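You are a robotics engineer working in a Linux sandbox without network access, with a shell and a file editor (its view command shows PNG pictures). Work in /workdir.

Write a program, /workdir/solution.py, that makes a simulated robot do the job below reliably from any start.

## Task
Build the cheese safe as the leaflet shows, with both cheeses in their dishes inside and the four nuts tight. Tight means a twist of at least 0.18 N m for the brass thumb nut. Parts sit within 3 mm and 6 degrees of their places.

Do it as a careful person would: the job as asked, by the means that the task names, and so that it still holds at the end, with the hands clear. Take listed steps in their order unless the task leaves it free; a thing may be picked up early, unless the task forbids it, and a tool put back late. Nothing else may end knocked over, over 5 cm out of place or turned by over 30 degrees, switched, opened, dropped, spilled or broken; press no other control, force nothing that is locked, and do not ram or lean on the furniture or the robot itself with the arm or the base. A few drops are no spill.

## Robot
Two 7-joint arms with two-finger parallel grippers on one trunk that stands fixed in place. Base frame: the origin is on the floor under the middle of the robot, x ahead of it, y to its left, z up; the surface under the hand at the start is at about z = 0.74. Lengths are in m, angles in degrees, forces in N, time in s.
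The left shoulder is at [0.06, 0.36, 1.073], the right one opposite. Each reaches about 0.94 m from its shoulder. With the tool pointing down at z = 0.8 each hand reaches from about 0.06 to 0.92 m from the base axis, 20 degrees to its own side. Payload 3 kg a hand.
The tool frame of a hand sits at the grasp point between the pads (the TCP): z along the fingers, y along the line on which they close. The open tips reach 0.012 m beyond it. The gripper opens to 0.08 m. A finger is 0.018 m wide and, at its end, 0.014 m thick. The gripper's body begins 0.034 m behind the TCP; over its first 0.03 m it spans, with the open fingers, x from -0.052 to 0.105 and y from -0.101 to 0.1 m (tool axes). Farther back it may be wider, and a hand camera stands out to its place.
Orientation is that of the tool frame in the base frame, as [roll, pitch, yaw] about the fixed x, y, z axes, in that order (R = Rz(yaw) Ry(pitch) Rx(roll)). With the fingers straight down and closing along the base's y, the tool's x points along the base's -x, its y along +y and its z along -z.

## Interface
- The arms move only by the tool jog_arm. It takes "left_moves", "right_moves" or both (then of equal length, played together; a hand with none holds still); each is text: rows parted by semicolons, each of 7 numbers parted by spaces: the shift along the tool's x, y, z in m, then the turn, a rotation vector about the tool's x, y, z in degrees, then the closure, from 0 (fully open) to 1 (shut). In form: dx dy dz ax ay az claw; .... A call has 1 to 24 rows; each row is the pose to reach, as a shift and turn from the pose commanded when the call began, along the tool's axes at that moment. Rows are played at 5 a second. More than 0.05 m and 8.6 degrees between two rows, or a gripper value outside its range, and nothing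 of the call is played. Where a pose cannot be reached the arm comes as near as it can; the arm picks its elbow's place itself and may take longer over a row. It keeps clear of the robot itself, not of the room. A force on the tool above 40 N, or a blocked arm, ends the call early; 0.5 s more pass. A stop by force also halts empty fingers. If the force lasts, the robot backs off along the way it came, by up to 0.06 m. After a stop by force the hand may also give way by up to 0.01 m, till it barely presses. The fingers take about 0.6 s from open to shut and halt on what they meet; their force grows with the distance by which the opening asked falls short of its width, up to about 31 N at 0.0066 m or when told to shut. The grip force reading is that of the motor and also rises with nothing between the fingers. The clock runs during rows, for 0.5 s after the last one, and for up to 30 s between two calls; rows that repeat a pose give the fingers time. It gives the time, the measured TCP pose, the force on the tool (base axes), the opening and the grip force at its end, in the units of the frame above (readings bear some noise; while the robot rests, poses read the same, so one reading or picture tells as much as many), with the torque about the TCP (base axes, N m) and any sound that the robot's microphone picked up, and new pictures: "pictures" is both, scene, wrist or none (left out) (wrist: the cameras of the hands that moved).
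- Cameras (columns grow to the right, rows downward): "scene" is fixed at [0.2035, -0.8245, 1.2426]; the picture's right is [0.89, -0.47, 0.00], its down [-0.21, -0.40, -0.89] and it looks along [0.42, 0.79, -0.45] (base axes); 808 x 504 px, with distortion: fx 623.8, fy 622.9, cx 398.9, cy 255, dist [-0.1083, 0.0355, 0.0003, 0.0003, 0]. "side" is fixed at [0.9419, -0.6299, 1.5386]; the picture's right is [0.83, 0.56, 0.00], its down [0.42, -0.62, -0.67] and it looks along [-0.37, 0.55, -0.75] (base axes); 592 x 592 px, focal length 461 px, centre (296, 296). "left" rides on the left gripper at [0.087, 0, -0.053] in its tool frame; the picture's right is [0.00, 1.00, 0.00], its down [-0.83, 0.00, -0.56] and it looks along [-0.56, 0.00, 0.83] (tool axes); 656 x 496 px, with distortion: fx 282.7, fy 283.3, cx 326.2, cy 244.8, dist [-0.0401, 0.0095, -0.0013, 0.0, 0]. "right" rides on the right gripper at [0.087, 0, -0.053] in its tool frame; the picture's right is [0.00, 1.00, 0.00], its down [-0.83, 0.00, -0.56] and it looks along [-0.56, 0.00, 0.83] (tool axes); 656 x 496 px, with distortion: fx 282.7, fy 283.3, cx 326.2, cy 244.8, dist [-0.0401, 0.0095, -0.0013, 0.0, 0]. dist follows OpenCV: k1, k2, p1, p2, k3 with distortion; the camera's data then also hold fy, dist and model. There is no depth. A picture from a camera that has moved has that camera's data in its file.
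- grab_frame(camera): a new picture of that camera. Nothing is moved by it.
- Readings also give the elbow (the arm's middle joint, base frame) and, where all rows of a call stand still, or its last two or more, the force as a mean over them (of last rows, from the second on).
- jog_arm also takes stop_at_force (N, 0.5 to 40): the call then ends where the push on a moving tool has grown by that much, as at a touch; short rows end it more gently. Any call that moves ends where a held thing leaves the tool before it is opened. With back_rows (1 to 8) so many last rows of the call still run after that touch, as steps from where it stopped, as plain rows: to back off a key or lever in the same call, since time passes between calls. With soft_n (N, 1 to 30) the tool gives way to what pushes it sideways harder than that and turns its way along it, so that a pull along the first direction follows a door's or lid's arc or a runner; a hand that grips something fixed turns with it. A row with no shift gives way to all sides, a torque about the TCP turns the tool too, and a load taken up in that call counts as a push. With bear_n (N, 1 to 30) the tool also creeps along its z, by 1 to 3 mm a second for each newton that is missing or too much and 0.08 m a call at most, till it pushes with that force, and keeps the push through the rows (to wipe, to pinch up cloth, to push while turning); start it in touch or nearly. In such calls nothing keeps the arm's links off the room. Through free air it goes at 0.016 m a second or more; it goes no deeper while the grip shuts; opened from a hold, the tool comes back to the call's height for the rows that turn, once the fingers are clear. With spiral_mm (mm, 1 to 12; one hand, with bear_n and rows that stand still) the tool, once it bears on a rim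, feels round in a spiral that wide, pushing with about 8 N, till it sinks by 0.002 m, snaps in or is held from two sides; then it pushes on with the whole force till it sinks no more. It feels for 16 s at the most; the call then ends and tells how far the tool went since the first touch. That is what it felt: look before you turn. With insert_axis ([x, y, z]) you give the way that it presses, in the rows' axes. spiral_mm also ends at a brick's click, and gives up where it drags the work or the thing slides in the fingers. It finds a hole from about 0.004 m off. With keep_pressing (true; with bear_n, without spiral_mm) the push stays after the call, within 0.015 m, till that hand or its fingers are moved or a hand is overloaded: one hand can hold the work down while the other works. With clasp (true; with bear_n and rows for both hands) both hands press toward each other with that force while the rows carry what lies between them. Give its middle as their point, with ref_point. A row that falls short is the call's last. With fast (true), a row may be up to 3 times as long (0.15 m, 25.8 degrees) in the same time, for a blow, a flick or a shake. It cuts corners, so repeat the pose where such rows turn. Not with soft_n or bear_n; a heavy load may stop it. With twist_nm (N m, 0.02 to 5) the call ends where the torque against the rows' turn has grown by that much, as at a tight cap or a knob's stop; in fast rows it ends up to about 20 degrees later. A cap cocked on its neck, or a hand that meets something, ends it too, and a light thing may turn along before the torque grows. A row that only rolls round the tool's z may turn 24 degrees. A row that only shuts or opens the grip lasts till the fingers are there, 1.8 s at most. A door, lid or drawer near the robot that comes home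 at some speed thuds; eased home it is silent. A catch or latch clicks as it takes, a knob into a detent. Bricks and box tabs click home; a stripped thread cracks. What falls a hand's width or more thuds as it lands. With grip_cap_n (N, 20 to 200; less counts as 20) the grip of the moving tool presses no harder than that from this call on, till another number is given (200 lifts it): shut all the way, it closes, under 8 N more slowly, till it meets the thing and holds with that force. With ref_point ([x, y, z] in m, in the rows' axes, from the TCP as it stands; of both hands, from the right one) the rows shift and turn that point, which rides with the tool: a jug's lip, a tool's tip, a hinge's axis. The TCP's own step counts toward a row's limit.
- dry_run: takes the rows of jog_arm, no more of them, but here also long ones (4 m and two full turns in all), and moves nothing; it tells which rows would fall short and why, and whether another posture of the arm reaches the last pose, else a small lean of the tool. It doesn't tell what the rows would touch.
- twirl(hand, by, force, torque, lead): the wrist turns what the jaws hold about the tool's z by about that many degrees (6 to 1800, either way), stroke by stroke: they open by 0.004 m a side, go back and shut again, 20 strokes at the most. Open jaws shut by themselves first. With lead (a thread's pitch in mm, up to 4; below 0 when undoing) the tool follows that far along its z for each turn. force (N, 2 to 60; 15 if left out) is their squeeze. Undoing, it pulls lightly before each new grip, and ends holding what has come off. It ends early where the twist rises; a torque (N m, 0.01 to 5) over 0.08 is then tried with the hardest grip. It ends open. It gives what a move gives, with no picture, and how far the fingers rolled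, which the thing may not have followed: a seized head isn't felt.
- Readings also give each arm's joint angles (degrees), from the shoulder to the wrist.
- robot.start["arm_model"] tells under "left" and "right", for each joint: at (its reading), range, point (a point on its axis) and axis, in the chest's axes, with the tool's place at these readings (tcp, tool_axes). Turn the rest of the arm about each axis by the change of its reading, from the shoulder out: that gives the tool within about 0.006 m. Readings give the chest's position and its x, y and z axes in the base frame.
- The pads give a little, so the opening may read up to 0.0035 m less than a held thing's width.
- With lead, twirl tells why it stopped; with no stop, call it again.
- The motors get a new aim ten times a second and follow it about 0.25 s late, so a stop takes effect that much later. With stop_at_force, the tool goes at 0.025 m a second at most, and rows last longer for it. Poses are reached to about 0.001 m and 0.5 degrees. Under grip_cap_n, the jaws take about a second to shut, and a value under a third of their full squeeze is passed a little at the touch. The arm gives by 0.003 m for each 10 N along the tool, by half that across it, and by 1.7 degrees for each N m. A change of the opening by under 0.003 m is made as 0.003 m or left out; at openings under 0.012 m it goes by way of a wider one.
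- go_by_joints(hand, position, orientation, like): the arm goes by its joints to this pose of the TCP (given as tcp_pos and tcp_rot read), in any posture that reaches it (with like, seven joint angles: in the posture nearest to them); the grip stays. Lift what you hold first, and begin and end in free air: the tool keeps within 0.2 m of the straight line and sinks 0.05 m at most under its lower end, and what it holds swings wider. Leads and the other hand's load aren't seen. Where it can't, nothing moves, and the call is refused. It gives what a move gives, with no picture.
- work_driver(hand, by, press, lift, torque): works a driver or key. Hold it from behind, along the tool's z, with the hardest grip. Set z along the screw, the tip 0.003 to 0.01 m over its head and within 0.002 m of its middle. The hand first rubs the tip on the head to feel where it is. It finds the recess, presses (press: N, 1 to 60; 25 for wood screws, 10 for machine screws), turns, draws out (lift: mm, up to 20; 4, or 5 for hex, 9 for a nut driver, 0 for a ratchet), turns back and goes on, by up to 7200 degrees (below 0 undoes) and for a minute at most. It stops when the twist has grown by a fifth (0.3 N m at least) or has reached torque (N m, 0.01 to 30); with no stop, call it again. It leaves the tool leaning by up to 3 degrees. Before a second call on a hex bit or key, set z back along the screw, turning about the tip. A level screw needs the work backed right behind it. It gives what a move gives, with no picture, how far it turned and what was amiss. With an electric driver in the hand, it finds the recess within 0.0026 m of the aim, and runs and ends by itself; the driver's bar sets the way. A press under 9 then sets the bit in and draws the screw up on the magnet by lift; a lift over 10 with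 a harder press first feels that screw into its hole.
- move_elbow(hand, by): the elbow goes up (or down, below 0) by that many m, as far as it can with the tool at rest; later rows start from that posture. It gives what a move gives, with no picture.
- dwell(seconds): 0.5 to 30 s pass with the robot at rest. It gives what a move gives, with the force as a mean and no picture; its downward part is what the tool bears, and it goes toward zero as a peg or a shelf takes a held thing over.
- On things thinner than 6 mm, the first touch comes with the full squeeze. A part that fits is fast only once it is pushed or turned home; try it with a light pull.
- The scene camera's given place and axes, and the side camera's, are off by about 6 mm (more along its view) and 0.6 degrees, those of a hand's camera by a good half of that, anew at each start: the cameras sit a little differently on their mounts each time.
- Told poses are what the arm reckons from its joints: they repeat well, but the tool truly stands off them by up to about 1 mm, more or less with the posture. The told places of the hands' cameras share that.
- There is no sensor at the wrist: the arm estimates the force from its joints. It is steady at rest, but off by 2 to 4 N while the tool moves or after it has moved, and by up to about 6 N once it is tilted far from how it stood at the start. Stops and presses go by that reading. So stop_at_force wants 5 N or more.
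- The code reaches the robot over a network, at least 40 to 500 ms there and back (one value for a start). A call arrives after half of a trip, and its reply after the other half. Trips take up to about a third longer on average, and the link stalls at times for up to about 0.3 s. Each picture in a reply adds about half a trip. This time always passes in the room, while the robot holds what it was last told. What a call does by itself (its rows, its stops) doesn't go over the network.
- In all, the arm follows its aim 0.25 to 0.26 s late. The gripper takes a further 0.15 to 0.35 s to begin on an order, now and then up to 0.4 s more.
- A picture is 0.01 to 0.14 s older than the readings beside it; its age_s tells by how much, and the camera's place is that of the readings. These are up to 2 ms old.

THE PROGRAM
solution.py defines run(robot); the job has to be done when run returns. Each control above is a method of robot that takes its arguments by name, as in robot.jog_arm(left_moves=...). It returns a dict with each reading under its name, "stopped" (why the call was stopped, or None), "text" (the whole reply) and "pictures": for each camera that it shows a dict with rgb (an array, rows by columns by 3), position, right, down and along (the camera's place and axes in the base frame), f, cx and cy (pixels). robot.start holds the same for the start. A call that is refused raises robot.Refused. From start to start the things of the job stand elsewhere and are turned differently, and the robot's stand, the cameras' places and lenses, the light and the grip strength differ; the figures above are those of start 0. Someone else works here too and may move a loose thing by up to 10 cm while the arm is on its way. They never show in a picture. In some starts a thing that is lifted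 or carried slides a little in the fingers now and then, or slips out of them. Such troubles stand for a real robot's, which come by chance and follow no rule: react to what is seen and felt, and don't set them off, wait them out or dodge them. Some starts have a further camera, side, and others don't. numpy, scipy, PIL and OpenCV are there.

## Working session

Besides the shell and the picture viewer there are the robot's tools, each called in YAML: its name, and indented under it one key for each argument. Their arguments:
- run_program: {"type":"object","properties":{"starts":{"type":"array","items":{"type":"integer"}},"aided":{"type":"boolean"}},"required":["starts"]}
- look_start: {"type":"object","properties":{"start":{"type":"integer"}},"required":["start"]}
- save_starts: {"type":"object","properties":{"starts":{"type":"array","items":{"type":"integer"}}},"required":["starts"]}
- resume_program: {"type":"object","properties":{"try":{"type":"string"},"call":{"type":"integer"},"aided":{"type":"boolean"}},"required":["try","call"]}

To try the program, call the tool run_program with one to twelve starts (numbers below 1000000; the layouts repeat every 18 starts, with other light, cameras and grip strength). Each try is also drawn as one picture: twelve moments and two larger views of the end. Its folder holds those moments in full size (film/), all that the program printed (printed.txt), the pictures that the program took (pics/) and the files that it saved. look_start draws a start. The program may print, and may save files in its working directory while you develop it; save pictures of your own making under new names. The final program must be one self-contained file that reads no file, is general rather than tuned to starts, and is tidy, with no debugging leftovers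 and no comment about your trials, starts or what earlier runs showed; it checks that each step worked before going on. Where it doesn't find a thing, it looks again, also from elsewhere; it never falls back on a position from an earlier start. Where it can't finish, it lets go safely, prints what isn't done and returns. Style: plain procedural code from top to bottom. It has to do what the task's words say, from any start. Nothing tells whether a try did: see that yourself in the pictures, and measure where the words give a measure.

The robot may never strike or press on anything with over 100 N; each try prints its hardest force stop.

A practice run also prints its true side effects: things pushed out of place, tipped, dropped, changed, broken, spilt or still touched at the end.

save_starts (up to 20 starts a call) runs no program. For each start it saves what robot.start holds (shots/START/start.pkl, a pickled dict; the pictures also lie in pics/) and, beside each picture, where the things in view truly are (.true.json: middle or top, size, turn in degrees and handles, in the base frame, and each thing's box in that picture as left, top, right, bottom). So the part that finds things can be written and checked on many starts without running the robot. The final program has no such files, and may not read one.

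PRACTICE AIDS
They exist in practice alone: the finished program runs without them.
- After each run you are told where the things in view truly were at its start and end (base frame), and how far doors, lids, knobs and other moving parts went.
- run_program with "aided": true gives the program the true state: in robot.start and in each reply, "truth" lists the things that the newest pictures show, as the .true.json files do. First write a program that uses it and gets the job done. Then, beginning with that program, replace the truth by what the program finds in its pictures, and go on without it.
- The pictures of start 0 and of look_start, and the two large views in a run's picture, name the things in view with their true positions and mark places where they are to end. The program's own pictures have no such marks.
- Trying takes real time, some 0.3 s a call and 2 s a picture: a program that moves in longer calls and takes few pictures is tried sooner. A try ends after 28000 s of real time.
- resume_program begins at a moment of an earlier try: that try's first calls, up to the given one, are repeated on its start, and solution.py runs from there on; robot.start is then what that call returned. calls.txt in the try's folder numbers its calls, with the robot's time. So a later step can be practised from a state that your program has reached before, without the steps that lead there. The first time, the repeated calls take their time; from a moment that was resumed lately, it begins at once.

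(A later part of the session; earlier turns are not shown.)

```bash
cd /workdir && cat src/d_shapes.py src/e_search.py src/f_survey.py
```

```text
# ---------------------------------------------------------------- the parts' outlines and bodies
# The base counts from the middle of its underside, with x along the dishes. Every other part counts from the middle
# of its top (the roof from that of its plate, with x along the handle). A post's grooves face its x and y.

def base_outline(eye):
    parts = []
    for sign in (1, -1):
        rim = ring((sign * DISH_RADIUS, 0, DISH_RIM), DISH_RADIUS, WHITE, 48)
        parts.append(rim[np.abs(rim[:, 0]) > 0.004])
    for quarter in range(4):
        turn = pose_of((0, 0, 0), 90 * quarter)
        local = apply(inverse(turn), eye)
        side = [edge((PLATE_HALF, -0.097, PLATE_TOP), (PLATE_HALF, 0.097, PLATE_TOP), (1, 0, 0),
                     DARK if local[0] < PLATE_HALF else LIGHT, 24),
                flanks(local, (ROD_OFFSET, ROD_OFFSET), ROD_RADIUS, ROD_TOP - 0.014, ROD_TOP - 0.002, GREY, 6)]
        parts.append(placed(turn, np.vstack(side)))
    return np.vstack(parts)


def tips_outline(eye):
    """The rods' ends over the roof."""
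    parts = []
    for corner in CORNERS:
        top = ring(corner + ROD_TOP * UP, ROD_RADIUS - 0.0007, NOT_GREEN, 10)
        parts += [top[~facing(top, eye)],
                  flanks(eye, corner[:2], ROD_RADIUS, ROD_TOP - 0.009, ROD_TOP - 0.001, NOT_GREEN, 8)]
    return np.vstack(parts)


def post_outline(eye):
    outline = block(eye, (-POST_HALF, -POST_HALF, -POST_LENGTH), (POST_HALF, POST_HALF, 0), GREEN, 0.0015)
    upright = np.abs(outline[:, 5]) > 0.5
    beside_groove = np.abs(outline[:, :2]).min(1) > 0.0055
    return outline[np.where(upright, np.arange(len(outline)) % 4 == 0, beside_groove)]


def panel_outline(eye, change=GREEN):
    low, high = (-PANEL_HALF, -PANEL_THICK / 2, -PANEL_HEIGHT), (PANEL_HALF, PANEL_THICK / 2, 0)
    outline = block(eye, low, high, change, 0.004)
    return np.vstack([outline] + [outline[np.abs(outline[:, 4]) > 0.5]] * 2)


def board_outline(eye):
    return panel_outline(eye, ANY)


def roof_outline(eye):
    parts = [block(eye, (-ROOF_HALF, -ROOF_HALF, -ROOF_THICK), (ROOF_HALF, ROOF_HALF, 0), GREEN, 0.006, LIGHT)]
    outline = np.vstack(parts + [ring(corner, ROOF_HOLE, DARK, 10) for corner in CORNERS])
    half = np.array([HANDLE_HALF - 0.0015, HANDLE_THICK / 2 - 0.0003, 0])
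    handle = block(eye, -half, half + HANDLE_HEIGHT * UP, NOT_GREEN, 0.003)
    return np.vstack([outline[~hidden(eye, outline[:, :3], body("roof", np.eye(4))[1:], 0.001)],
                      handle[handle[:, 9:].any(1)]])


def cheese_outline(eye):
    """The contour of a cylinder with rounded edges."""
    outline = ring((0, 0, 0), CHEESE_RADIUS - CHEESE_ROUND, ANY, 60)
    out = outline[:, 6:9]
    near = ((eye - outline[:, :3]) * out).sum(1) > CHEESE_ROUND
    outline[:, 2] = np.where(near, CHEESE_ROUND - CHEESE_HEIGHT, -CHEESE_ROUND)
    sight = eye - outline[:, :3]
    slope = (np.arctan2(sight[:, 2], (sight * out).sum(1))
             - np.arccos(CHEESE_ROUND / np.hypot(sight[:, 2], (sight * out).sum(1))))
    outline[:, 6:9] = np.cos(slope)[:, None] * out + np.sin(slope)[:, None] * UP
    outline[:, :3] += CHEESE_ROUND * outline[:, 6:9]
    return np.vstack([outline, flanks(eye, (0, 0), CHEESE_RADIUS, CHEESE_ROUND - CHEESE_HEIGHT, -CHEESE_ROUND, ANY, 6)])


def nut_outline(eye):
    foot = ring((0, 0, -NUT_KNURL), NUT_RADIUS, ANY, 32)
    return np.vstack([ring((0, 0, 0), NUT_RADIUS, ANY, 40), foot[facing(foot, eye)], ring((0, 0, 0), NUT_HOLE, DARK, 12),
                      flanks(eye, (0, 0), NUT_RADIUS, -NUT_KNURL, 0, ANY, 6)])


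OUTLINES = {"base": base_outline, "post": post_outline, "panel": panel_outline, "board": board_outline,
            "roof": roof_outline, "cheese": cheese_outline, "nut": nut_outline}
HEIGHTS = {"post": POST_LENGTH, "panel": PANEL_HEIGHT, "board": PANEL_HEIGHT, "roof": ROOF_THICK,
           "cheese": CHEESE_HEIGHT, "nut": NUT_HEIGHT}
HALVES = {"post": (POST_HALF, POST_HALF), "panel": (PANEL_HALF, PANEL_THICK / 2), "board": (PANEL_HALF, PANEL_THICK / 2),
          "roof": (ROOF_HALF, ROOF_HALF), "cheese": (CHEESE_RADIUS, CHEESE_RADIUS), "nut": (NUT_RADIUS, NUT_RADIUS)}


def body(kind, pose):
    """The boxes that a part fills."""
    if kind == "base":
        rods = [box(pose @ pose_of(corner), (-ROD_RADIUS, -ROD_RADIUS, 0), (ROD_RADIUS, ROD_RADIUS, ROD_TOP))
                for corner in CORNERS]
        return [box(pose, (-PLATE_HALF, -PLATE_HALF, 0), (PLATE_HALF, PLATE_HALF, PLATE_TOP))] + rods
    if kind == "safe":
        return [box(pose, (-ROOF_HALF, -ROOF_HALF, 0), (ROOF_HALF, ROOF_HALF, ROD_TOP + 0.004))]
    if kind == "leaflet":
        sheet = pose @ nudge(np.radians([0, 0, 0, -LEAFLET_LEAN, 0, 0]))
        return [box(sheet, (-LEAFLET_HALF, 0, 0), (LEAFLET_HALF, 0.02, LEAFLET_HEIGHT)),
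                box(pose, (-LEAFLET_HALF, 0, 0), (LEAFLET_HALF, 0.21, 0.005)),
                box(pose, (-LEAFLET_HALF, 0.1, 0), (LEAFLET_HALF, 0.21, 0.15))]
    if kind == "stand":
        return [box(pose, (-0.117, -0.027, -HOLDER_FLOOR - POST_LENGTH), (0.117, 0.027, -POST_LENGTH))]
    if kind == "rack":
        return [box(pose, (-0.092, -0.097, -HOLDER_FLOOR - PANEL_HEIGHT), (0.092, 0.097, 0.025 - PANEL_HEIGHT))]
    x, y = HALVES[kind]
    boxes = [box(pose, (-x, -y, -HEIGHTS[kind]), (x, y, 0))]
    if kind == "roof":
        boxes.append(box(pose, (-HANDLE_HALF, -HANDLE_THICK / 2, 0), (HANDLE_HALF, HANDLE_THICK / 2, HANDLE_HEIGHT)))
    return boxes


# ---------------------------------------------------------------- finding things on the table

TOPS = {"base": 0.0, "leaflet": 0.0, "stand": HOLDER_FLOOR + POST_LENGTH, "rack": HOLDER_FLOOR + PANEL_HEIGHT,
        "roof": ROOF_THICK, "cheese": CHEESE_HEIGHT, "nut": NUT_HEIGHT}
LEAST_LIKENESS = {"base": 0.5, "leaflet": 0.35, "stand": 0.4, "rack": 0.4, "roof": 0.6, "cheese": 0.35, "nut": 0.45}
WORKSPACE = ((0.2, -0.75), (1.1, 0.75))
CELL = 0.002


def grid_over(area):
    xs, ys = (np.arange(low, high, CELL) for low, high in zip(*area))
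    return np.stack(np.meshgrid(xs, ys, [TABLE], indexing="ij"), -1)[:, :, 0]


def plan_view(view, grid, height, solids=()):
    """The view as it falls on a level plane, and how much it is worth at each place there."""
    points, eye = grid + height * UP, eye_of(view)[:3, 3]
    colours, inside = colours_at(view, points)
    behind = hidden(eye, points[::3, ::3], view["solids"] + list(solids), 0.002)
    behind = ndimage.binary_dilation(behind).repeat(3, 0).repeat(3, 1)[:grid.shape[0], :grid.shape[1]]
    rays = points - eye
    steep = np.maximum(0, -unit(rays)[..., 2] - 0.3)
    return colours, (inside & ~behind) * steep / np.maximum(np.linalg.norm(rays, axis=-1), 0.3)


def blend(views, grid, height, measure, solids=()):
    """The mean over the views of some measure of their plan views."""
    total, worth = 0.0, 0.05
    for view in views:
        colours, weight = plan_view(view, grid, height, solids)
        total, worth = total + measure(colours) * weight, worth + weight
    return (total / worth).astype(np.float32)


def stencil(size, angle=0.0):
    """Coordinates of the cells around a place, along axes turned by the angle."""
    x, y = np.meshgrid(*[np.arange(-round(size / CELL), round(size / CELL) + 1) * CELL] * 2, indexing="ij")
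    cos, sin = np.cos(np.radians(angle)), np.sin(np.radians(angle))
    return cos * x + sin * y, cos * y - sin * x


def correlate(picture, weights):
    return cv2.filter2D(picture.astype(np.float32), -1, weights.astype(np.float32), borderType=cv2.BORDER_CONSTANT)


def stand_out(picture, inside, around):
    return correlate(picture, inside / inside.sum() - around / around.sum())


def roundness(colours, radius):
    """How much of a circle of this radius shows around each place."""
    logs = np.log(colours + 10)
    dx, dy = (cv2.Sobel(logs, cv2.CV_32F, *order) / 8 for order in ((0, 1), (1, 0)))
    power = (dx * dx + dy * dy).sum(2) + 0.03 ** 2
    x, y = stencil(radius + 2 * CELL)
    band = np.exp(-0.5 * ((np.hypot(x, y) - radius) / (0.6 * CELL)) ** 2)
    doubled = 2 * np.arctan2(y, x)
    return (correlate((dx * dx - dy * dy).sum(2) / power, band * np.cos(doubled))
            + correlate(2 * (dx * dy).sum(2) / power, band * np.sin(doubled))) / band.sum()


def nut_likeness(colours):
    radius = np.hypot(*stencil(NUT_RADIUS))
    hole = -stand_out(np.log(colours.sum(2) + 30), radius < 0.003, (radius > 0.006) & (radius < 0.011))
    return roundness(colours, NUT_RADIUS) * (0.6 + np.clip(hole, 0, 0.6)) * (1 - greenness(colours))


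def cheese_likeness(colours):
    radius = np.hypot(*stencil(CHEESE_RADIUS))
    inside = (radius < 0.018) / (radius < 0.018).sum()
    yellow = (paleness(colours) < 0.3) & (colours[..., 1] > 0.72 * colours[..., 0])
    return roundness(colours, CHEESE_RADIUS - 0.001) * correlate(yellow, inside)


def pattern(kind, angle):
    """The cells that the thing covers when seen from above, and those around it."""
    u, v = stencil(0.27 if kind == "leaflet" else 0.17, angle)
    along, across = np.abs(u), np.abs(v)
    square = np.maximum(along, across)
    if kind == "base":
        dish = np.hypot(along - DISH_RADIUS, across)
        return dish < DISH_RADIUS - 0.002, (dish > DISH_RADIUS + 0.004) & (square < 0.08)
    if kind == "stand":
        post = np.maximum(np.abs(np.abs(along - POST_PITCH) - POST_PITCH / 2), across)
        return post < POST_HALF, (post > POST_HALF + 0.004) & (post < POST_PITCH / 2)
    if kind == "rack":
        across = np.minimum(across, np.abs(across - PANEL_PITCH))
        return ((along < PANEL_HALF) & (across < 0.003),
                (along < PANEL_HALF + 0.02) & (across < 0.022) & ((across > 0.009) | (along > PANEL_HALF + 0.003)))
    if kind == "leaflet":
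        return ((along < LEAFLET_HALF) & (v > 0) & (v < 0.03),
                (along < LEAFLET_HALF + 0.05) & (v > -0.015) & (v < np.where(along > LEAFLET_HALF + 0.005, 0.03, -0.003)))
    return square < ROOF_HALF, (square > ROOF_HALF + 0.004) & (square < ROOF_HALF + 0.016)


def likeness(kind, views, grid, solids):
    """Maps of how well the thing matches at each place, one for each turn of it that is tried."""
    if kind in ("nut", "cheese"):
        return [(0, blend(views, grid, TOPS[kind], nut_likeness if kind == "nut" else cheese_likeness, solids))]
    if kind == "leaflet":
        paper, wood = (blend(views, grid, 0.0, measure, solids) for measure in (paleness, woodness))
        patterns = ((angle, *pattern(kind, angle)) for angle in range(0, 360, 4))
        return ((angle, correlate(paper, inside / inside.sum()) * correlate(wood, around / around.sum()))
                for angle, inside, around in patterns)
    if kind == "base":
        picture = blend(views, grid, DISH_RIM, lambda colours: paleness(colours) * (1 - greenness(colours)))
    elif kind == "stand":
        picture = np.min([blend(views, grid, TOPS[kind] - drop, greenness) for drop in (0.002, 0.04, 0.08)], 0)
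    else:
        picture = blend(views, grid, TOPS[kind] - 0.002, greenness)
    angles = range(0, 90 if kind == "roof" else 180, 6 if kind == "base" else 2)
    return ((angle, stand_out(picture, *pattern(kind, angle))) for angle in angles)


def search(kind, views, count, area=WORKSPACE, solids=()):
    """The places most like the thing, outside the given boxes, the best first."""
    grid = grid_over(area)
    scores, angles = np.zeros(grid.shape[:2]), np.zeros(grid.shape[:2])
    for angle, score in likeness(kind, views, grid, solids):
        angles[score > scores] = angle
        scores = np.maximum(scores, score)
    scores[floor_distance(solids, grid) < 0.005] = 0
    places = []
    while len(places) < count and scores.max() > LEAST_LIKENESS[kind]:
        best = np.unravel_index(np.argmax(scores), scores.shape)
        places.append(pose_of(grid[best] + TOPS[kind] * UP, angles[best]))
        scores[floor_distance(body(kind, places[-1]), grid) < 0.02] = 0
    return places


def scan_near(views, shape, pose, span, step, solids):
    """The best match within the span of the pose, and within two steps of its turn."""
    turns = [pose @ pose_of((0, 0, 0), turn) for turn in np.unique(step * np.arange(-2, 3))]
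    shifts = np.array([(x, y, 0) for x, y in itertools.product(np.linspace(-span, span, 17), repeat=2)])
    return scan(views, shape, turns, shifts, solids)


def standing(kind, views, pose, solids=(), span=0.008):
    """Fits a part that stands at its height within the span of the pose given."""
    step = {"nut": 0, "cheese": 0, "post": 3}.get(kind, 1)
    pose = scan_near(views, OUTLINES[kind], pose, span, step, solids)
    return fit(views, OUTLINES[kind], pose, (0.002, 0.002, 0, 0, 0, step), (3, 2, 1.5), solids)


def handle_along_x(views, roof):
    """The roof's pose, turned so that x runs along its handle."""
    bar = np.array([[(x, 0, HANDLE_HEIGHT) for x in np.linspace(-0.025, 0.025, 11)]])
    turns = [roof, roof @ pose_of((0, 0, 0), 90)]
    return min(turns, key=lambda turn: sum((greenness(colours) * inside).sum() for colours, inside in
                                           (colours_at(view, apply(turn, bar)) for view in views)))


def grooves_along_xy(view, post):
    """The post's pose, turned so that its grooves face x and y, and how clearly they show."""
    def patch(x, y):
        spots = np.array([[(x + dx, y + dy, 0) for dx in (-0.001, 0, 0.001) for dy in (-0.001, 0, 0.001)]])
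        return np.log(colours_at(view, apply(post, spots))[0][0] + 10)

    paint = np.median(np.vstack([patch(x, y) for x in (-0.009, 0.009) for y in (-0.009, 0.009)]), 0)
    odd = [np.abs(patch(x, y) - paint).mean() for x, y in ((0.009, 0), (0, 0.009), (-0.009, 0), (0, -0.009))]
    along_x, along_y = odd[0] - odd[2], odd[1] - odd[3]
    yaw = np.degrees(np.arctan2(np.sign(along_y), np.sign(along_x))) - 45
    return post @ pose_of((0, 0, 0), yaw), min(abs(along_x), abs(along_y))


def board_beside(views, panels):
    """The back board stands in the rack's last slot, at one end of the row of gauze panels."""
    ends = [panel @ pose_of((0, y, 0)) for panel, y in ((panels[0], -PANEL_PITCH), (panels[-1], PANEL_PITCH))]
    solids = [solid for panel in panels for solid in body("panel", panel)]
    return max(ends, key=lambda end: standing("board", views, end, solids, 0.002)[1])


def table_margin(views, solids):
    """A map of how far each place lies inside the table's edge."""
    grid = grid_over(WORKSPACE)
    top = (blend(views, grid, 0.0, woodness) > 0.4) | (floor_distance(solids, grid) < 0.03)
    top = ndimage.binary_fill_holes(ndimage.binary_opening(ndimage.binary_closing(top, iterations=4), iterations=8))
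    return ndimage.distance_transform_edt(top) * CELL


def margin_at(points):
    cells = ((np.asarray(points)[..., :2] - WORKSPACE[0]) / CELL).round().astype(int)
    cells = np.clip(cells, 0, np.array(now["margin"].shape) - 1)
    return now["margin"][cells[..., 0], cells[..., 1]]


# ---------------------------------------------------------------- the first look around

# Places from which both hands look at the table: x, y on their own side, height over the table, yaw, tilt.
LOOKOUTS = ((0.74, 0.3, 0.38, 0, -15), (0.42, 0.36, 0.41, 0, -20), (0.6, 0.22, 0.36, -50, -10),
            (0.72, 0.36, 0.33, -110, -10), (0.45, 0.3, 0.34, 40, -10))


def parts(kind=None, done=None):
    return [part for part in now["parts"] if kind in (None, part["kind"]) and done in (None, part["done"])]


def bodies(group):
    return [solid for part in group for solid in body(part["kind"], part["pose"])]


def obstacles(but=None):
    """The boxes of everything on the table but the part given."""
    return now["fixtures"] + body("base", now["base"]) + bodies(part for part in parts() if part is not but)


def look_around(index):
    x, y, height, yaw, tilt = LOOKOUTS[index]
    for hand in HANDS:
        if tool(hand)[1, 3] * SIDE[hand] < 0.1:
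            go_over(hand, rest_pose(hand))
    goals = {hand: tool_pose((x, y * SIDE[hand], TABLE + height), yaw * SIDE[hand], tilt) for hand in HANDS}
    move_both({hand: within_reach(hand, goal) for hand, goal in goals.items()}, settle=1)
    return [look(hand) for hand in HANDS]


def balance_colours(views):
    grid = grid_over(((0.4, -0.45), (0.85, 0.45)))[::4, ::4]
    for hand in HANDS:
        own = [view for view in views if view["name"] == hand]
        colours = np.vstack([colours[weight > 0] for colours, weight in (plan_view(view, grid, 0.0) for view in own)])
        now["balance"][hand] = (WOOD / np.median((colours + 1) / (colours[:, :1] + 1), 0)).astype(np.float32)
        for view in own:
            view["rgb"] *= now["balance"][hand]


def find_base(views):
    fits = [standing("base", views, pose, span=0.01) for pose in search("base", views, 3)]
    return max(fits, key=lambda result: result[1])[0] if fits else None


def calibrate(hand):
    """Finds where the hand's camera really sits, by turning it over the base."""
    views = []
    centre = now["base"][:3, 3]
    for turn, height in ((40, 0.215), (-40, 0.33), (-120, 0.215)):
        goal = within_reach(hand, tool_pose(centre + height * UP, bearing(hand, centre) + turn * SIDE[hand]), 0.03)
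        make_room(hand)
        move(hand, raised(tool(hand), 0 if views else TRAVEL_HEIGHT), raised(goal, 0 if views else TRAVEL_HEIGHT), goal,
             settle=1)
        views.append(look(hand))
    mount = now["mount"][hand]
    pose, share = fit(views, base_outline, now["base"], (0.01, 0.01, 0, 0, 0, 3), (12, 8, 5, 3, 2, 1.5), calibrate=True)
    if share < 0.6:
        now["mount"][hand] = mount
        return None
    now["base"] = pose
    return views


def find_parts(views):
    """Lists the kit's parts and what else stands in the way. Returns whether all of the kit was found."""
    now["parts"], now["fixtures"] = [], []
    beside = now["base"][1, 3]
    for leaflet in search("leaflet", views, 1, ((0.2, beside - 0.45), (1.15, beside + 0.45)), obstacles()):
        now["fixtures"] += body("leaflet", leaflet)
    for thing, count in (("roof", 1), ("stand", 1), ("rack", 1), ("cheese", 2), ("nut", 4)):
        solids = obstacles()
        poses = search(thing, views, count, solids=solids)
        if len(poses) < count:
            print("Not found yet:", thing)
            return False
        kind = {"stand": "post", "rack": "panel"}.get(thing, thing)
        if thing == "stand":
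            now["fixtures"] += body("stand", poses[0])
            poses = [poses[0] @ pose_of((step * POST_PITCH, 0, 0)) for step in (-1.5, -0.5, 0.5, 1.5)]
        if thing == "rack":
            poses = [poses[0] @ pose_of((0, step * PANEL_PITCH, 0)) for step in (-1, 0, 1)]
        poses = [standing(kind, views, pose, solids)[0] for pose in poses]
        if thing == "roof":
            poses = [handle_along_x(views, poses[0])]
        now["parts"] += [{"kind": kind, "pose": pose, "done": False} for pose in poses]
        if thing == "rack":
            board = board_beside(views, poses)
            now["parts"].append({"kind": "board", "pose": board, "done": False})
            now["fixtures"] += body("rack", shifted(poses[1], (board - poses[1])[:3, 3] / 4))
    now["margin"] = table_margin(views, obstacles())
    return True


def survey(start):
    """Finds the base, calibrates both hand cameras on it and finds the parts. Looks from more places if need be."""
    views = [view_of(hand, start["pictures"][hand]) for hand in HANDS] + look_around(0) + look_around(1)
    balance_colours(views)
    waiting = list(HANDS)
    for index in range(2, len(LOOKOUTS) + 1):
        if waiting:
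            now["base"] = find_base(views[-6:])
        while waiting and now["base"] is not None:
            close = calibrate(waiting[0])
            if close is None:
                break
            views += close
            waiting.pop(0)
        if not waiting and find_parts(views):
            return True
        if index < len(LOOKOUTS):
            views += look_around(index)
    return False
```

```bash
cd /workdir && cat src/g_plan.py src/h_handle.py src/z_run.py
```

```text
# ---------------------------------------------------------------- choosing how to hold a part

# For each kind: how far under its top the TCP goes, the turn after which the part looks the same, and how far it
# has to go straight up to come free.
GRIP_DEPTH = {"cheese": 0.014, "post": 0.005, "panel": 0.008, "board": 0.008, "roof": -0.017, "nut": 0.001}
SYMMETRY = {"cheese": 15, "post": 360, "panel": 180, "board": 180, "roof": 180, "nut": 15}
LIFT = {"cheese": 0.05, "post": 0.13, "panel": 0.11, "board": 0.11, "roof": 0.05, "nut": 0.05}
FLAT = ("panel", "board")
TILTS = (0, 12, -12, 21, -21, 28, -28, 35, -35, 42, -42)
# The slots of the rack have this much play.
LEANS = (0, 3, -3, 6, -6, 9, -9)
HOPELESS = 20


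def grips(kind):
    """The ways to hold a part, each with the tool's pose in the part's frame and the width between the pads."""
    if kind in ("cheese", "nut"):
        widths = {yaw: 2 * HALVES[kind][0] for yaw in range(0, 360, 15)}
    elif kind == "post":
        widths = {yaw: 2 * POST_HALF for yaw in range(0, 360, 90)}
    elif kind == "roof":
        widths = {0: HANDLE_THICK, 180: HANDLE_THICK, 90: 2 * HANDLE_HALF, 270: 2 * HANDLE_HALF}
    else:
        widths = {0: PANEL_THICK, 180: PANEL_THICK}
    ways = []
    for yaw, tilt, offset in itertools.product(widths, TILTS, (0, 0.04, -0.04) if kind in FLAT else (0,)):
        height = 0.002 * (tilt != 0) - GRIP_DEPTH[kind]
        ways.append({"yaw": yaw, "tilt": tilt, "offset": offset, "width": widths[yaw],
                     "opening": min(OPEN, widths[yaw] + (0.016 if kind == "post" else 0.025)),
                     "cost": (0.5 + abs(tilt) / 20) * (tilt != 0) + 1.0 * (offset != 0) + 1.0 * (widths[yaw] > 0.06),
                     "pose": pose_of((0, 0, 0), yaw) @ tool_pose((offset, 0, height), 0, tilt)})
    return ways


def pose_costs(hand, poses, openings, solids, lift):
    """How awkward each pose is; infinite where the arm can't be there and lift from there, or would touch something."""
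    clear = clearances(hand, poses, openings, solids)
    spare = np.array([min(spare_reach(hand, pose), spare_reach(hand, shifted(pose, lift * UP))) for pose in poses])
    turn = np.abs([wrist_turn(hand, pose) for pose in poses])
    costs = (np.clip(1 - clear / 0.025, 0, 1) ** 2).sum(1) + (turn / 120) ** 4 + np.clip(1 - spare / 0.03, 0, 1) ** 2
    costs += [max(0.0, -pose[1, 3] * SIDE[hand]) * 4 for pose in poses]
    return np.where((clear.min(1) > 0.002) & (spare > 0.005) & (turn < 150), costs, np.inf)


def grips_at(hand, kind, poses, solids):
    """The grips that the hand can use on a part at any of the poses: cost, pose, grip."""
    pairs = list(itertools.product(poses, grips(kind)))
    costs = pose_costs(hand, [pose @ grip["pose"] for pose, grip in pairs], [grip["opening"] for _, grip in pairs],
                       solids, LIFT[kind])
    return [(cost + grip["cost"] + (lean_of(pose) / 3) ** 2, pose, grip)
            for cost, (pose, grip) in zip(costs, pairs) if np.isfinite(cost)]


def best_grips(hand, kind, poses, solids):
    """The cheapest of these for each distinct way to hold the part."""
    ways = sorted(grips_at(hand, kind, poses, solids), key=lambda way: -way[0])
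    return {(way[2]["yaw"] % SYMMETRY[kind], way[2]["tilt"], way[2]["offset"]): way for way in ways}


def plan_for(part, targets):
    """The best hand and grip to carry the part to one of the targets, or None."""
    kind, plans = part["kind"], []
    solids = obstacles(part)
    leaning = [part["pose"] @ nudge(np.radians([0, 0, 0, lean, 0, 0])) for lean in (LEANS if kind in FLAT else (0,))]
    for hand in HANDS:
        picks = best_grips(hand, kind, leaning, solids)
        puts = best_grips(hand, kind, targets, solids) if picks and targets else {}
        for key in picks.keys() & puts.keys():
            (pick_cost, pose, grip), (put_cost, target, turned) = picks[key], puts[key]
            plans.append({"cost": pick_cost + put_cost, "hand": hand, "grip": grip, "held": inverse(grip["pose"]),
                          "pick": inverse(part["pose"]) @ pose @ grip["pose"],
                          "target": target @ pose_of((0, 0, 0), turned["yaw"] - grip["yaw"])})
    return min(plans, key=lambda plan: plan["cost"], default=None)


def seats(kind):
    """Where the parts of a kind belong, in the base's frame."""
    quarters = [pose_of((0, 0, 0), 90 * quarter) for quarter in range(4)]
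    if kind == "cheese":
        return [pose_of((sign * DISH_RADIUS, 0, DISH_FLOOR + CHEESE_HEIGHT)) for sign in (1, -1)]
    if kind == "post":
        return [turn @ pose_of((-ROD_OFFSET, -ROD_OFFSET, PLATE_TOP + POST_LENGTH)) for turn in quarters]
    if kind == "roof":
        return [pose_of((0, 0, ROOF_TOP))]
    if kind == "nut":
        return [pose_of(corner + (ROOF_TOP + NUT_HEIGHT + NUT_THREAD) * UP) for corner in CORNERS]
    return [turn @ pose_of((0, ROD_OFFSET, SILL_TOP + PANEL_HEIGHT)) for turn in quarters[::2 if kind == "board" else 1]]


def free_seats(kind):
    taken = [part["pose"] for part in parts(done=True) if HALVES[part["kind"]] == HALVES[kind]]
    return [now["base"] @ seat for seat in seats(kind) if all(gap(now["base"] @ seat, pose) > 0.02 for pose in taken)]


# ---------------------------------------------------------------- choosing places on the table

def footprint(half):
    """Points that cover a square."""
    steps = np.linspace(-half, half, 2 * int(half / 0.02) + 3)
    return np.array([(x, y, 0) for x, y in itertools.product(steps, steps)])


def swept(shift):
    """The boxes that the base fills as it slides by this much."""
    shares = np.linspace(0, 1, int(np.linalg.norm(shift) / 0.02) + 2)
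    return [body("safe", shifted(now["base"], share * shift))[0] for share in shares]


def in_the_way(shift):
    """The parts on the table that the base would brush as it slides by this much."""
    path, brushed = swept(shift), []
    for part in parts("cheese", False) + parts("roof", False) + parts("nut", False):
        points = apply(part["pose"], footprint(HALVES[part["kind"]][0]))
        if floor_distance(path, points).min() < min(0.008, floor_distance(path[:1], points).min() - 0.001):
            brushed.append(part)
    return brushed


def ways_to_take(part):
    """The costs of taking the part once the racks are empty, with the middles and radii of the arm's balls."""
    ways = []
    for hand in HANDS:
        for cost, pose, grip in grips_at(hand, part["kind"], [part["pose"]], now["fixtures"]):
            ways.append((cost, *arm_balls(hand, pose @ grip["pose"], grip["opening"])))
    return [np.array(values) for values in zip(*ways)]


def trouble_beside(base, ways):
    """The least cost among these ways that the finished safe leaves open."""
    if not ways:
        return HOPELESS
    costs, middles, radii = ways
    clear = (box_distance(body("safe", base)[0], middles) - radii).min(1)
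    return min(HOPELESS, np.where(clear > 0.008, costs, np.inf).min())


def best_shift():
    """How to slide the base so that both hands reach its rods and the parts around it, at the least trouble."""
    plate = apply(now["base"], footprint(PLATE_HALF))
    least = min(0.015, floor_distance(now["fixtures"], plate).min() - 0.001)
    late = [(part, ways_to_take(part)) for part in parts("roof", False) + parts("nut", False)]
    best_cost, best = np.inf, np.zeros(3)
    for shift in 0.02 * np.array(list(itertools.product(range(-15, 6), range(-15, 16), [0]))):
        base = shifted(now["base"], shift)
        rods = apply(base, CORNERS)
        spans = np.array([np.linalg.norm((rods - now["shoulder"][hand])[:, :2], axis=1) for hand in HANDS])
        room = min([0.14] + [box_distance(solid, rods + 0.2 * UP).min() for solid in now["fixtures"]])
        cost = (8 * np.linalg.norm(shift) + 1.5 * shift.any() + 100 * max(0.0, spans.max() - 0.765)
                + 100 * max(0.0, 0.36 - spans.min()) + 200 * (0.14 - room))
        path = plate + np.linspace(0, 1, 16)[:, None, None] * shift
        if cost > best_cost or shift.any() and (floor_distance(now["fixtures"], path).min() < least
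                                                or margin_at(path[-1]).min() < 0.03):
            continue
        brushed = in_the_way(shift)
        cost += sum(10 if part["kind"] == "roof" else 2 for part in brushed)
        cost += sum(0.5 if any(part is other for other in brushed) else 0.5 * trouble_beside(base, ways)
                    for part, ways in late)
        if cost < best_cost:
            best_cost, best = cost, shift
    return best


def free_spots(part, keep_clear=()):
    """Some places on the table, near the part, from which it will be easy to take."""
    kind = part["kind"]
    size = np.hypot(*HALVES[kind])
    grid = grid_over(WORKSPACE)[::10, ::10].reshape(-1, 3)
    solids = obstacles(part) + body("safe", now["base"]) + list(keep_clear)
    tall = [(frame, half) for frame, half in solids if frame[2, 3] + half[2] > TABLE + 0.05]
    spans = np.min([np.linalg.norm((grid - now["shoulder"][hand])[:, :2], axis=1) for hand in HANDS], 0)
    costs = (np.linalg.norm((grid - part["pose"][:3, 3])[:, :2], axis=1) + 5 * np.maximum(0, np.abs(spans - 0.54) - 0.16)
             + 5 * np.maximum(0, 0.11 - floor_distance(tall, grid)) + 5 * np.maximum(0, 0.1 - margin_at(grid)))
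    costs[(floor_distance(solids, grid) < size + 0.035) | (margin_at(grid) < size + 0.02)] = np.inf
    spots = []
    while len(spots) < 3 and np.isfinite(costs.min()):
        spot = grid[np.argmin(costs)]
        spots.append(pose_of(spot + HEIGHTS[kind] * UP, yaw_of(part["pose"])))
        costs[np.linalg.norm(grid - spot, axis=1) < 0.06] = np.inf
    return spots


# ---------------------------------------------------------------- keeping track of the safe

def safe_outline(eye):
    """The base and the posts on it."""
    outlines = [base_outline(eye)]
    for part in parts("post", True):
        seat = inverse(now["base"]) @ part["pose"]
        outlines.append(placed(seat, post_outline(apply(inverse(seat), eye))))
    return np.vstack(outlines)


def move_safe(motion):
    for part in parts(done=True):
        part["pose"] = motion @ part["pose"]
    now["base"] = motion @ now["base"]


def cores(group):
    """The parts' boxes, shrunk so that they don't hide their own outlines."""
    return [(frame, half - 0.0025) for frame, half in bodies(group)]


def find_safe(view, solids=()):
    """Measures the safe near where it was last seen. Returns whether it is there."""
    roofs = parts("roof", True)
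    shape, before = (roof_outline, roofs[0]["pose"]) if roofs else (safe_outline, now["base"])
    solids = cores(parts("nut" if roofs else None, True)) + list(solids)
    level = pose_of((*before[:2, 3], TABLE + ROOF_TOP * len(roofs)), yaw_of(before))
    pose, share = fit([view], shape, scan_near([view], shape, level, 0.008, 1, solids), (0.002, 0.002, 0.001, 0, 0, 1),
                      (3, 2, 1.5), solids)
    if share < 0.4:
        return False
    move_safe(pose @ inverse(before))
    if roofs:
        now["base"] = fit([view], tips_outline, now["base"], (0.0007, 0.0007, 0, 0, 0, 0.3), (3, 2, 1.5), solids)[0]
    return True


def over_safe(hand, goal, height):
    """The tool at this height, turned as at the goal, where its camera sees all of the safe."""
    pose = raised(goal, height)
    eye, aim = apply(pose, now["mount"][hand][:3, 3]), pose[:3, :3] @ (-0.38, 0, 0.92)
    seen = eye + aim * (TABLE + 0.06 - eye[2]) / aim[2]
    return within_reach(hand, shifted(pose, (now["base"][:3, 3] - seen) * (1, 1, 0)))


def upright(pose):
    """The tool's pose with its fingers turned straight down."""
    return tool_pose(pose[:3, 3], np.degrees(np.arctan2(-pose[0, 1], pose[1, 1])))


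def inspect(hand, pose):
    """Takes the empty hand over the safe, turned as at the pose, and returns what its camera sees."""
    goal = over_safe(hand, upright(pose), TABLE + 0.27)
    now["opening"][hand] = OPEN
    if gap(tool(hand), now["base"]) < 0.15:
        move(hand, raised(tool(hand), TABLE + 0.21), goal, settle=1)
    else:
        travel(hand, goal)
    return look(hand)


# ---------------------------------------------------------------- taking a part

HOVER = 0.05
TOUCH = 8.0


def lower(hand, goal, contacts=()):
    """Goes straight down to the goal, slowly around the heights over it at which a touch may come."""
    path, height = [], tool(hand)[2, 3] - goal[2, 3]
    while height > 0 or not path:
        slow = any(-0.006 < height - contact < 0.008 for contact in contacts)
        height = max(0.0, height - (0.002 if slow else 0.005))
        path.append(shifted(goal, height * UP))
    return play({hand: path}, stop_at_force=TOUCH)


def holding(hand, across):
    return abs(width(hand) - across + 0.001) < 0.003


def let_go(hand, opening):
    set_fingers(hand, opening)
    move(hand, within_reach(hand, shifted(tool(hand), 0.03 * UP), 0.003), stride=0.015)


def find_again(part, hand):
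    """Looks for a part that has left its place, first from over that place and then from the lookouts."""
    kind, centre, views = part["kind"], part["pose"][:3, 3], []
    now["opening"][hand] = OPEN
    for turn in (0, -80):
        goal = tool_pose((*centre[:2], TABLE + 0.32), bearing(hand, centre) + turn * SIDE[hand])
        travel(hand, within_reach(hand, goal))
        views.append(look(hand))
    area = centre[:2] - 0.32, centre[:2] + 0.32
    for index in range(2):
        for pose in search(kind, views, 2, area, obstacles(part)) if kind in TOPS else ():
            pose, share = standing(kind, views, pose, obstacles(part))
            if share > 0.4:
                part["pose"] = handle_along_x(views, pose) if kind == "roof" else pose
                return True
        views, area = views + look_around(index), WORKSPACE
    return False


def viewpoint(hand, part, pick):
    """Where the hand stops to look before it takes the part. A panel shows best from a little aside."""
    aside = pick[:3, 1] * np.sign(pick[:3, 1] @ (now["shoulder"][hand] - pick[:3, 3]))
    return within_reach(hand, shifted(pick, HOVER * UP + 0.025 * aside * (part["kind"] in FLAT)), 0.003)


def take(part, targets):
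    """Picks the part up for one of the places that targets() lists. Returns the plan for it, or None."""
    kind = part["kind"]
    for _ in range(8):
        plan = plan_for(part, targets())
        if plan is None:
            return None
        hand, grip, before = plan["hand"], plan["grip"], part["pose"]
        if kind == "roof" and parts("post", True):
            find_safe(inspect(hand, plan["target"] @ grip["pose"]))
        plan["seat"] = min(targets(), key=lambda target: gap(target, plan["target"]))
        plan["seat"] = inverse(now["base"]) @ plan["seat"] @ pose_of(
            (0, 0, 0), 15 * round((yaw_of(plan["target"]) - yaw_of(plan["seat"])) / 15))
        now["opening"][hand] = OPEN
        travel(hand, viewpoint(hand, part, before @ plan["pick"]))
        view = look(hand)
        pose, share = standing(kind, [view], before, obstacles(part), 0.003 if kind == "board" else 0.008)
        if share < (0.35 if kind == "board" else 0.5):
            if not find_again(part, hand):
                return None
            continue
        part["pose"] = grooves_along_xy(view, pose)[0] if kind == "post" else pose
        if abs(wrap(yaw_of(part["pose"]) - yaw_of(before))) > 20:
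            continue
        goal = part["pose"] @ plan["pick"]
        now["opening"][hand] = grip["opening"]
        if move(hand, shifted(goal, 0.025 * UP), settle=2) and lower(hand, goal):
            set_fingers(hand, 0.0, grip_cap_n=20 if kind == "cheese" else 200)
            if (holding(hand, grip["width"]) and move(hand, shifted(goal, 0.03 * UP), stride=0.01)
                    and move(hand, shifted(goal, LIFT[kind] * UP))):
                return plan
        let_go(hand, grip["opening"])
    return None


# ---------------------------------------------------------------- putting a part in its place

# The heights at which the parts first meet the safe as they come down.
ENTRY = {"cheese": DISH_RIM, "post": ROD_TOP, "panel": PLATE_TOP + POST_LENGTH, "board": PLATE_TOP + POST_LENGTH,
         "roof": ROD_TOP, "nut": ROD_TOP}


def load_of(kind, held):
    """Points around the held part's underside, in the tool's frame."""
    return apply(held, footprint(0.02) / 0.02 * (*HALVES[kind], 0) - HEIGHTS[kind] * UP)


def in_hand(view, kind, held):
    """The pose of the held part in the tool's frame. It may have slid between the pads."""
    def outline(eye):
        return placed(held, OUTLINES[kind](apply(inverse(held), eye)))

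    turn = 0 if kind in ("nut", "cheese") else 0.5
    pose, share = fit([view], outline, view["tool"], (0.002, 0.0005, 0.002, turn, 2, turn), (8, 4, 2, 1.5))
    return inverse(view["tool"]) @ pose @ held


def insert(hand, goal, entry, feel):
    """Lowers the held part to its seat. With feel, the hand searches around where the part comes down on a rim."""
    for _ in range(3):
        lower(hand, shifted(goal, -0.001 * UP), (entry, 0.004))
        if tool(hand)[2, 3] - goal[2, 3] < 0.003:
            return True
        if not feel:
            break
        play({hand: [tool(hand)] * 2}, bear_n=8, spiral_mm=4, insert_axis=(-tool(hand)[2, :3]).tolist())
        goal = shifted(goal, (tool(hand) - goal)[:3, 3] * (1, 1, 0))
    return False


def put(part, plan):
    """Brings the held part to its seat and lets go there. Returns False if it left the hand or won't go in."""
    kind, hand, seat = part["kind"], plan["hand"], plan["seat"]
    bottom = seat[2, 3] - HEIGHTS[kind]
    for attempt in range(4):
        goal = now["base"] @ seat @ inverse(plan["held"])
        high = goal[2, 3] + max(ROD_TOP, ROOF_TOP + HANDLE_HEIGHT * (kind == "nut")) - bottom + 0.025
        watch = raised(goal, high) if kind == "roof" else over_safe(hand, goal, max(high, TABLE + 0.26 * (kind == "nut")))
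        if attempt:
            arrived = move(hand, raised(tool(hand), high), watch, stride=0.02, settle=1)
        else:
            arrived = travel(hand, watch, load_of(kind, plan["held"]))
        if arrived:
            view = look(hand)
            plan["held"] = in_hand(view, kind, plan["held"])
            if kind != "roof" and not find_safe(view, body(kind, tool(hand) @ plan["held"])):
                continue
            goal = now["base"] @ seat @ inverse(plan["held"])
            entry = ENTRY[kind] - bottom
            if (move(hand, raised(goal, high), shifted(goal, (entry + 0.012) * UP), settle=1)
                    and insert(hand, goal, entry, attempt > 0 and kind != "cheese")
                    and holding(hand, plan["grip"]["width"])):
                let_go(hand, plan["grip"]["opening"])
                part["pose"] = now["base"] @ seat
                return True
        play({hand: [tool(hand)] * 2})
        if not holding(hand, plan["grip"]["width"]):
            break
    part["pose"] = tool(hand) @ plan["held"]
    return False


def sits(part, hand):
    """Looks whether the part is in its seat."""
    kind, seat = part["kind"], inverse(now["base"]) @ part["pose"]
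    view = inspect(hand, tool(hand))
    if kind != "roof":
        find_safe(view, cores([part]))
    turn = 0 if kind in ("cheese", "nut") else 2
    pose, share = fit([view], OUTLINES[kind], now["base"] @ seat, (0.002, 0.002, 0.002, 0, 0, turn), (6, 3, 2, 1.5),
                      cores(parts(done=True)))
    part["pose"] = pose if kind == "roof" else now["base"] @ seat
    return share > 0.3 and np.linalg.norm((pose - now["base"] @ seat)[:3, 3]) < 0.004


def fit_part(part):
    """Takes a part to a free seat. Returns whether it sits there."""
    plan = take(part, lambda: free_seats(part["kind"]))
    if plan is None:
        return False
    if not put(part, plan):
        if not holding(plan["hand"], plan["grip"]["width"]):
            find_again(part, plan["hand"])
        return False
    sits(part, plan["hand"])
    part["done"] = True
    return True


# ---------------------------------------------------------------- making room

def set_aside(part, keep_clear=()):
    """Moves a part to a free place on the table."""
    spots = free_spots(part, keep_clear)
    plan = take(part, lambda: spots)
    if plan is None:
        return False
    hand, goal = plan["hand"], plan["target"] @ inverse(plan["held"])
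    if travel(hand, shifted(goal, 0.02 * UP), load_of(part["kind"], plan["held"])):
        lower(hand, shifted(goal, -0.001 * UP), (0.002,))
    part["pose"] = plan["target"]
    let_go(hand, plan["grip"]["opening"])
    return True


def slide_base(shift):
    """Slides the base by the rims of its dishes, where these meet."""
    pinches = [tool_pose((0, 0, DISH_RIM + 0.007 + 0.002 * (tilt != 0)), yaw, tilt)
               for yaw in (90, 270) for tilt in TILTS[:5]]
    options = []
    for hand in HANDS:
        poses = [now["base"] @ pinch for pinch in pinches]
        costs = (pose_costs(hand, poses, [0.03] * len(poses), obstacles(), 0.1) + [lean_of(pose) / 5 for pose in poses]
                 + pose_costs(hand, [shifted(pose, shift) for pose in poses], [0.03] * len(poses),
                              now["fixtures"] + bodies(parts()), 0.1))
        options += [(cost, hand, pinch) for cost, pinch in zip(costs, pinches)]
    cost, hand, pinch = min(options, key=lambda option: option[0])
    if not np.isfinite(cost) or not find_safe(inspect(hand, now["base"] @ pinch)):
        return False
    goal = now["base"] @ pinch
    now["opening"][hand] = 0.03
    if move(hand, within_reach(hand, raised(goal, TABLE + 0.2)), shifted(goal, 0.025 * UP), settle=1) and lower(hand, goal):
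        set_fingers(hand, 0.0, grip_cap_n=200)
        if holding(hand, 0.01):
            move(hand, shifted(goal, shift), stride=0.01, stop_at_force=25)
            move_safe(pose_of((tool(hand) - goal)[:3, 3] * (1, 1, 0)))
    let_go(hand, 0.03)
    return find_safe(inspect(hand, tool(hand)))


def arrange():
    """Brings the base within easy reach of both hands, and moves parts that are in its way or would be shut in."""
    for _ in range(3):
        shift = best_shift()
        if not shift.any():
            break
        if all(set_aside(part, swept(shift)) for part in in_the_way(shift)):
            start = now["base"]
            slide_base(shift)
            if gap(now["base"], shifted(start, shift)) < 0.015:
                break
    for part in parts("roof") + parts("nut"):
        if trouble_beside(now["base"], ways_to_take(part)) == HOPELESS:
            set_aside(part)


# ---------------------------------------------------------------- tightening a nut

TWIST = 0.3


def tighten(nut):
    """Screws down a nut that sits on its rod. Returns whether it is down and tight."""
    options = [(hand, tool_pose(nut["pose"][:3, 3], bearing(hand, nut["pose"][:3, 3]) + (turn - 45) * SIDE[hand]))
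               for hand in HANDS for turn in (0,)]
    hand, pose = min(options, key=lambda option: gap(tool(option[0]), nut["pose"])
                     + (spare_reach(option[0], shifted(option[1], 0.05 * UP)) < 0.005))
    if gap(tool(hand), now["base"]) > 0.15:
        find_safe(inspect(hand, pose))
    corner = min(apply(now["base"], CORNERS), key=lambda point: np.linalg.norm((point - nut["pose"][:3, 3])[:2]))
    goal = shifted(pose, corner + (ROOF_TOP + NUT_HEIGHT + NUT_THREAD - GRIP_DEPTH["nut"]) * UP - pose[:3, 3])
    now["opening"][hand] = 0.045
    if not (move(hand, shifted(goal, 0.04 * UP), shifted(goal, 0.02 * UP), settle=1) and lower(hand, goal)):
        let_go(hand, 0.045)
        return False
    for _ in range(6):
        now["reply"] = now["robot"].twirl(hand=hand, by=1800, lead=1000 * NUT_PITCH, torque=TWIST, force=30)
        if now["reply"]["stopped"]:
            break
    tight = bool(now["reply"]["stopped"])
    let_go(hand, 0.045)
    nut["pose"] = shifted(nut["pose"], -NUT_THREAD * UP)
    nut["done"] = False
    down = sits(nut, hand)
    nut["done"] = True
    return tight and down


# ---------------------------------------------------------------- the job

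STEPS = ("cheese", "post", "board", "panel", "roof", "nut")


def begin(robot):
    start = robot.start
    now.update(robot=robot, reply=start, opening={hand: OPEN for hand in HANDS}, parts=[], fixtures=[])
    now["balance"] = {hand: np.ones(3, np.float32) for hand in HANDS}
    now["shoulder"] = {hand: np.add(start["arm_model"][hand]["point"][0], start["chest position"]) for hand in HANDS}
    now["mount"] = {hand: inverse(tool(hand)) @ camera_pose(start["pictures"][hand]) for hand in HANDS}


def build():
    for kind in STEPS:
        for part in parts(kind, False):
            if not fit_part(part):
                return False
            if kind == "nut":
                tighten(part)
    return True


def run(robot):
    begin(robot)
    if survey(robot.start):
        arrange()
        print("done" if build() else "not done")
    for hand in HANDS:
        go_over(hand, rest_pose(hand))
```

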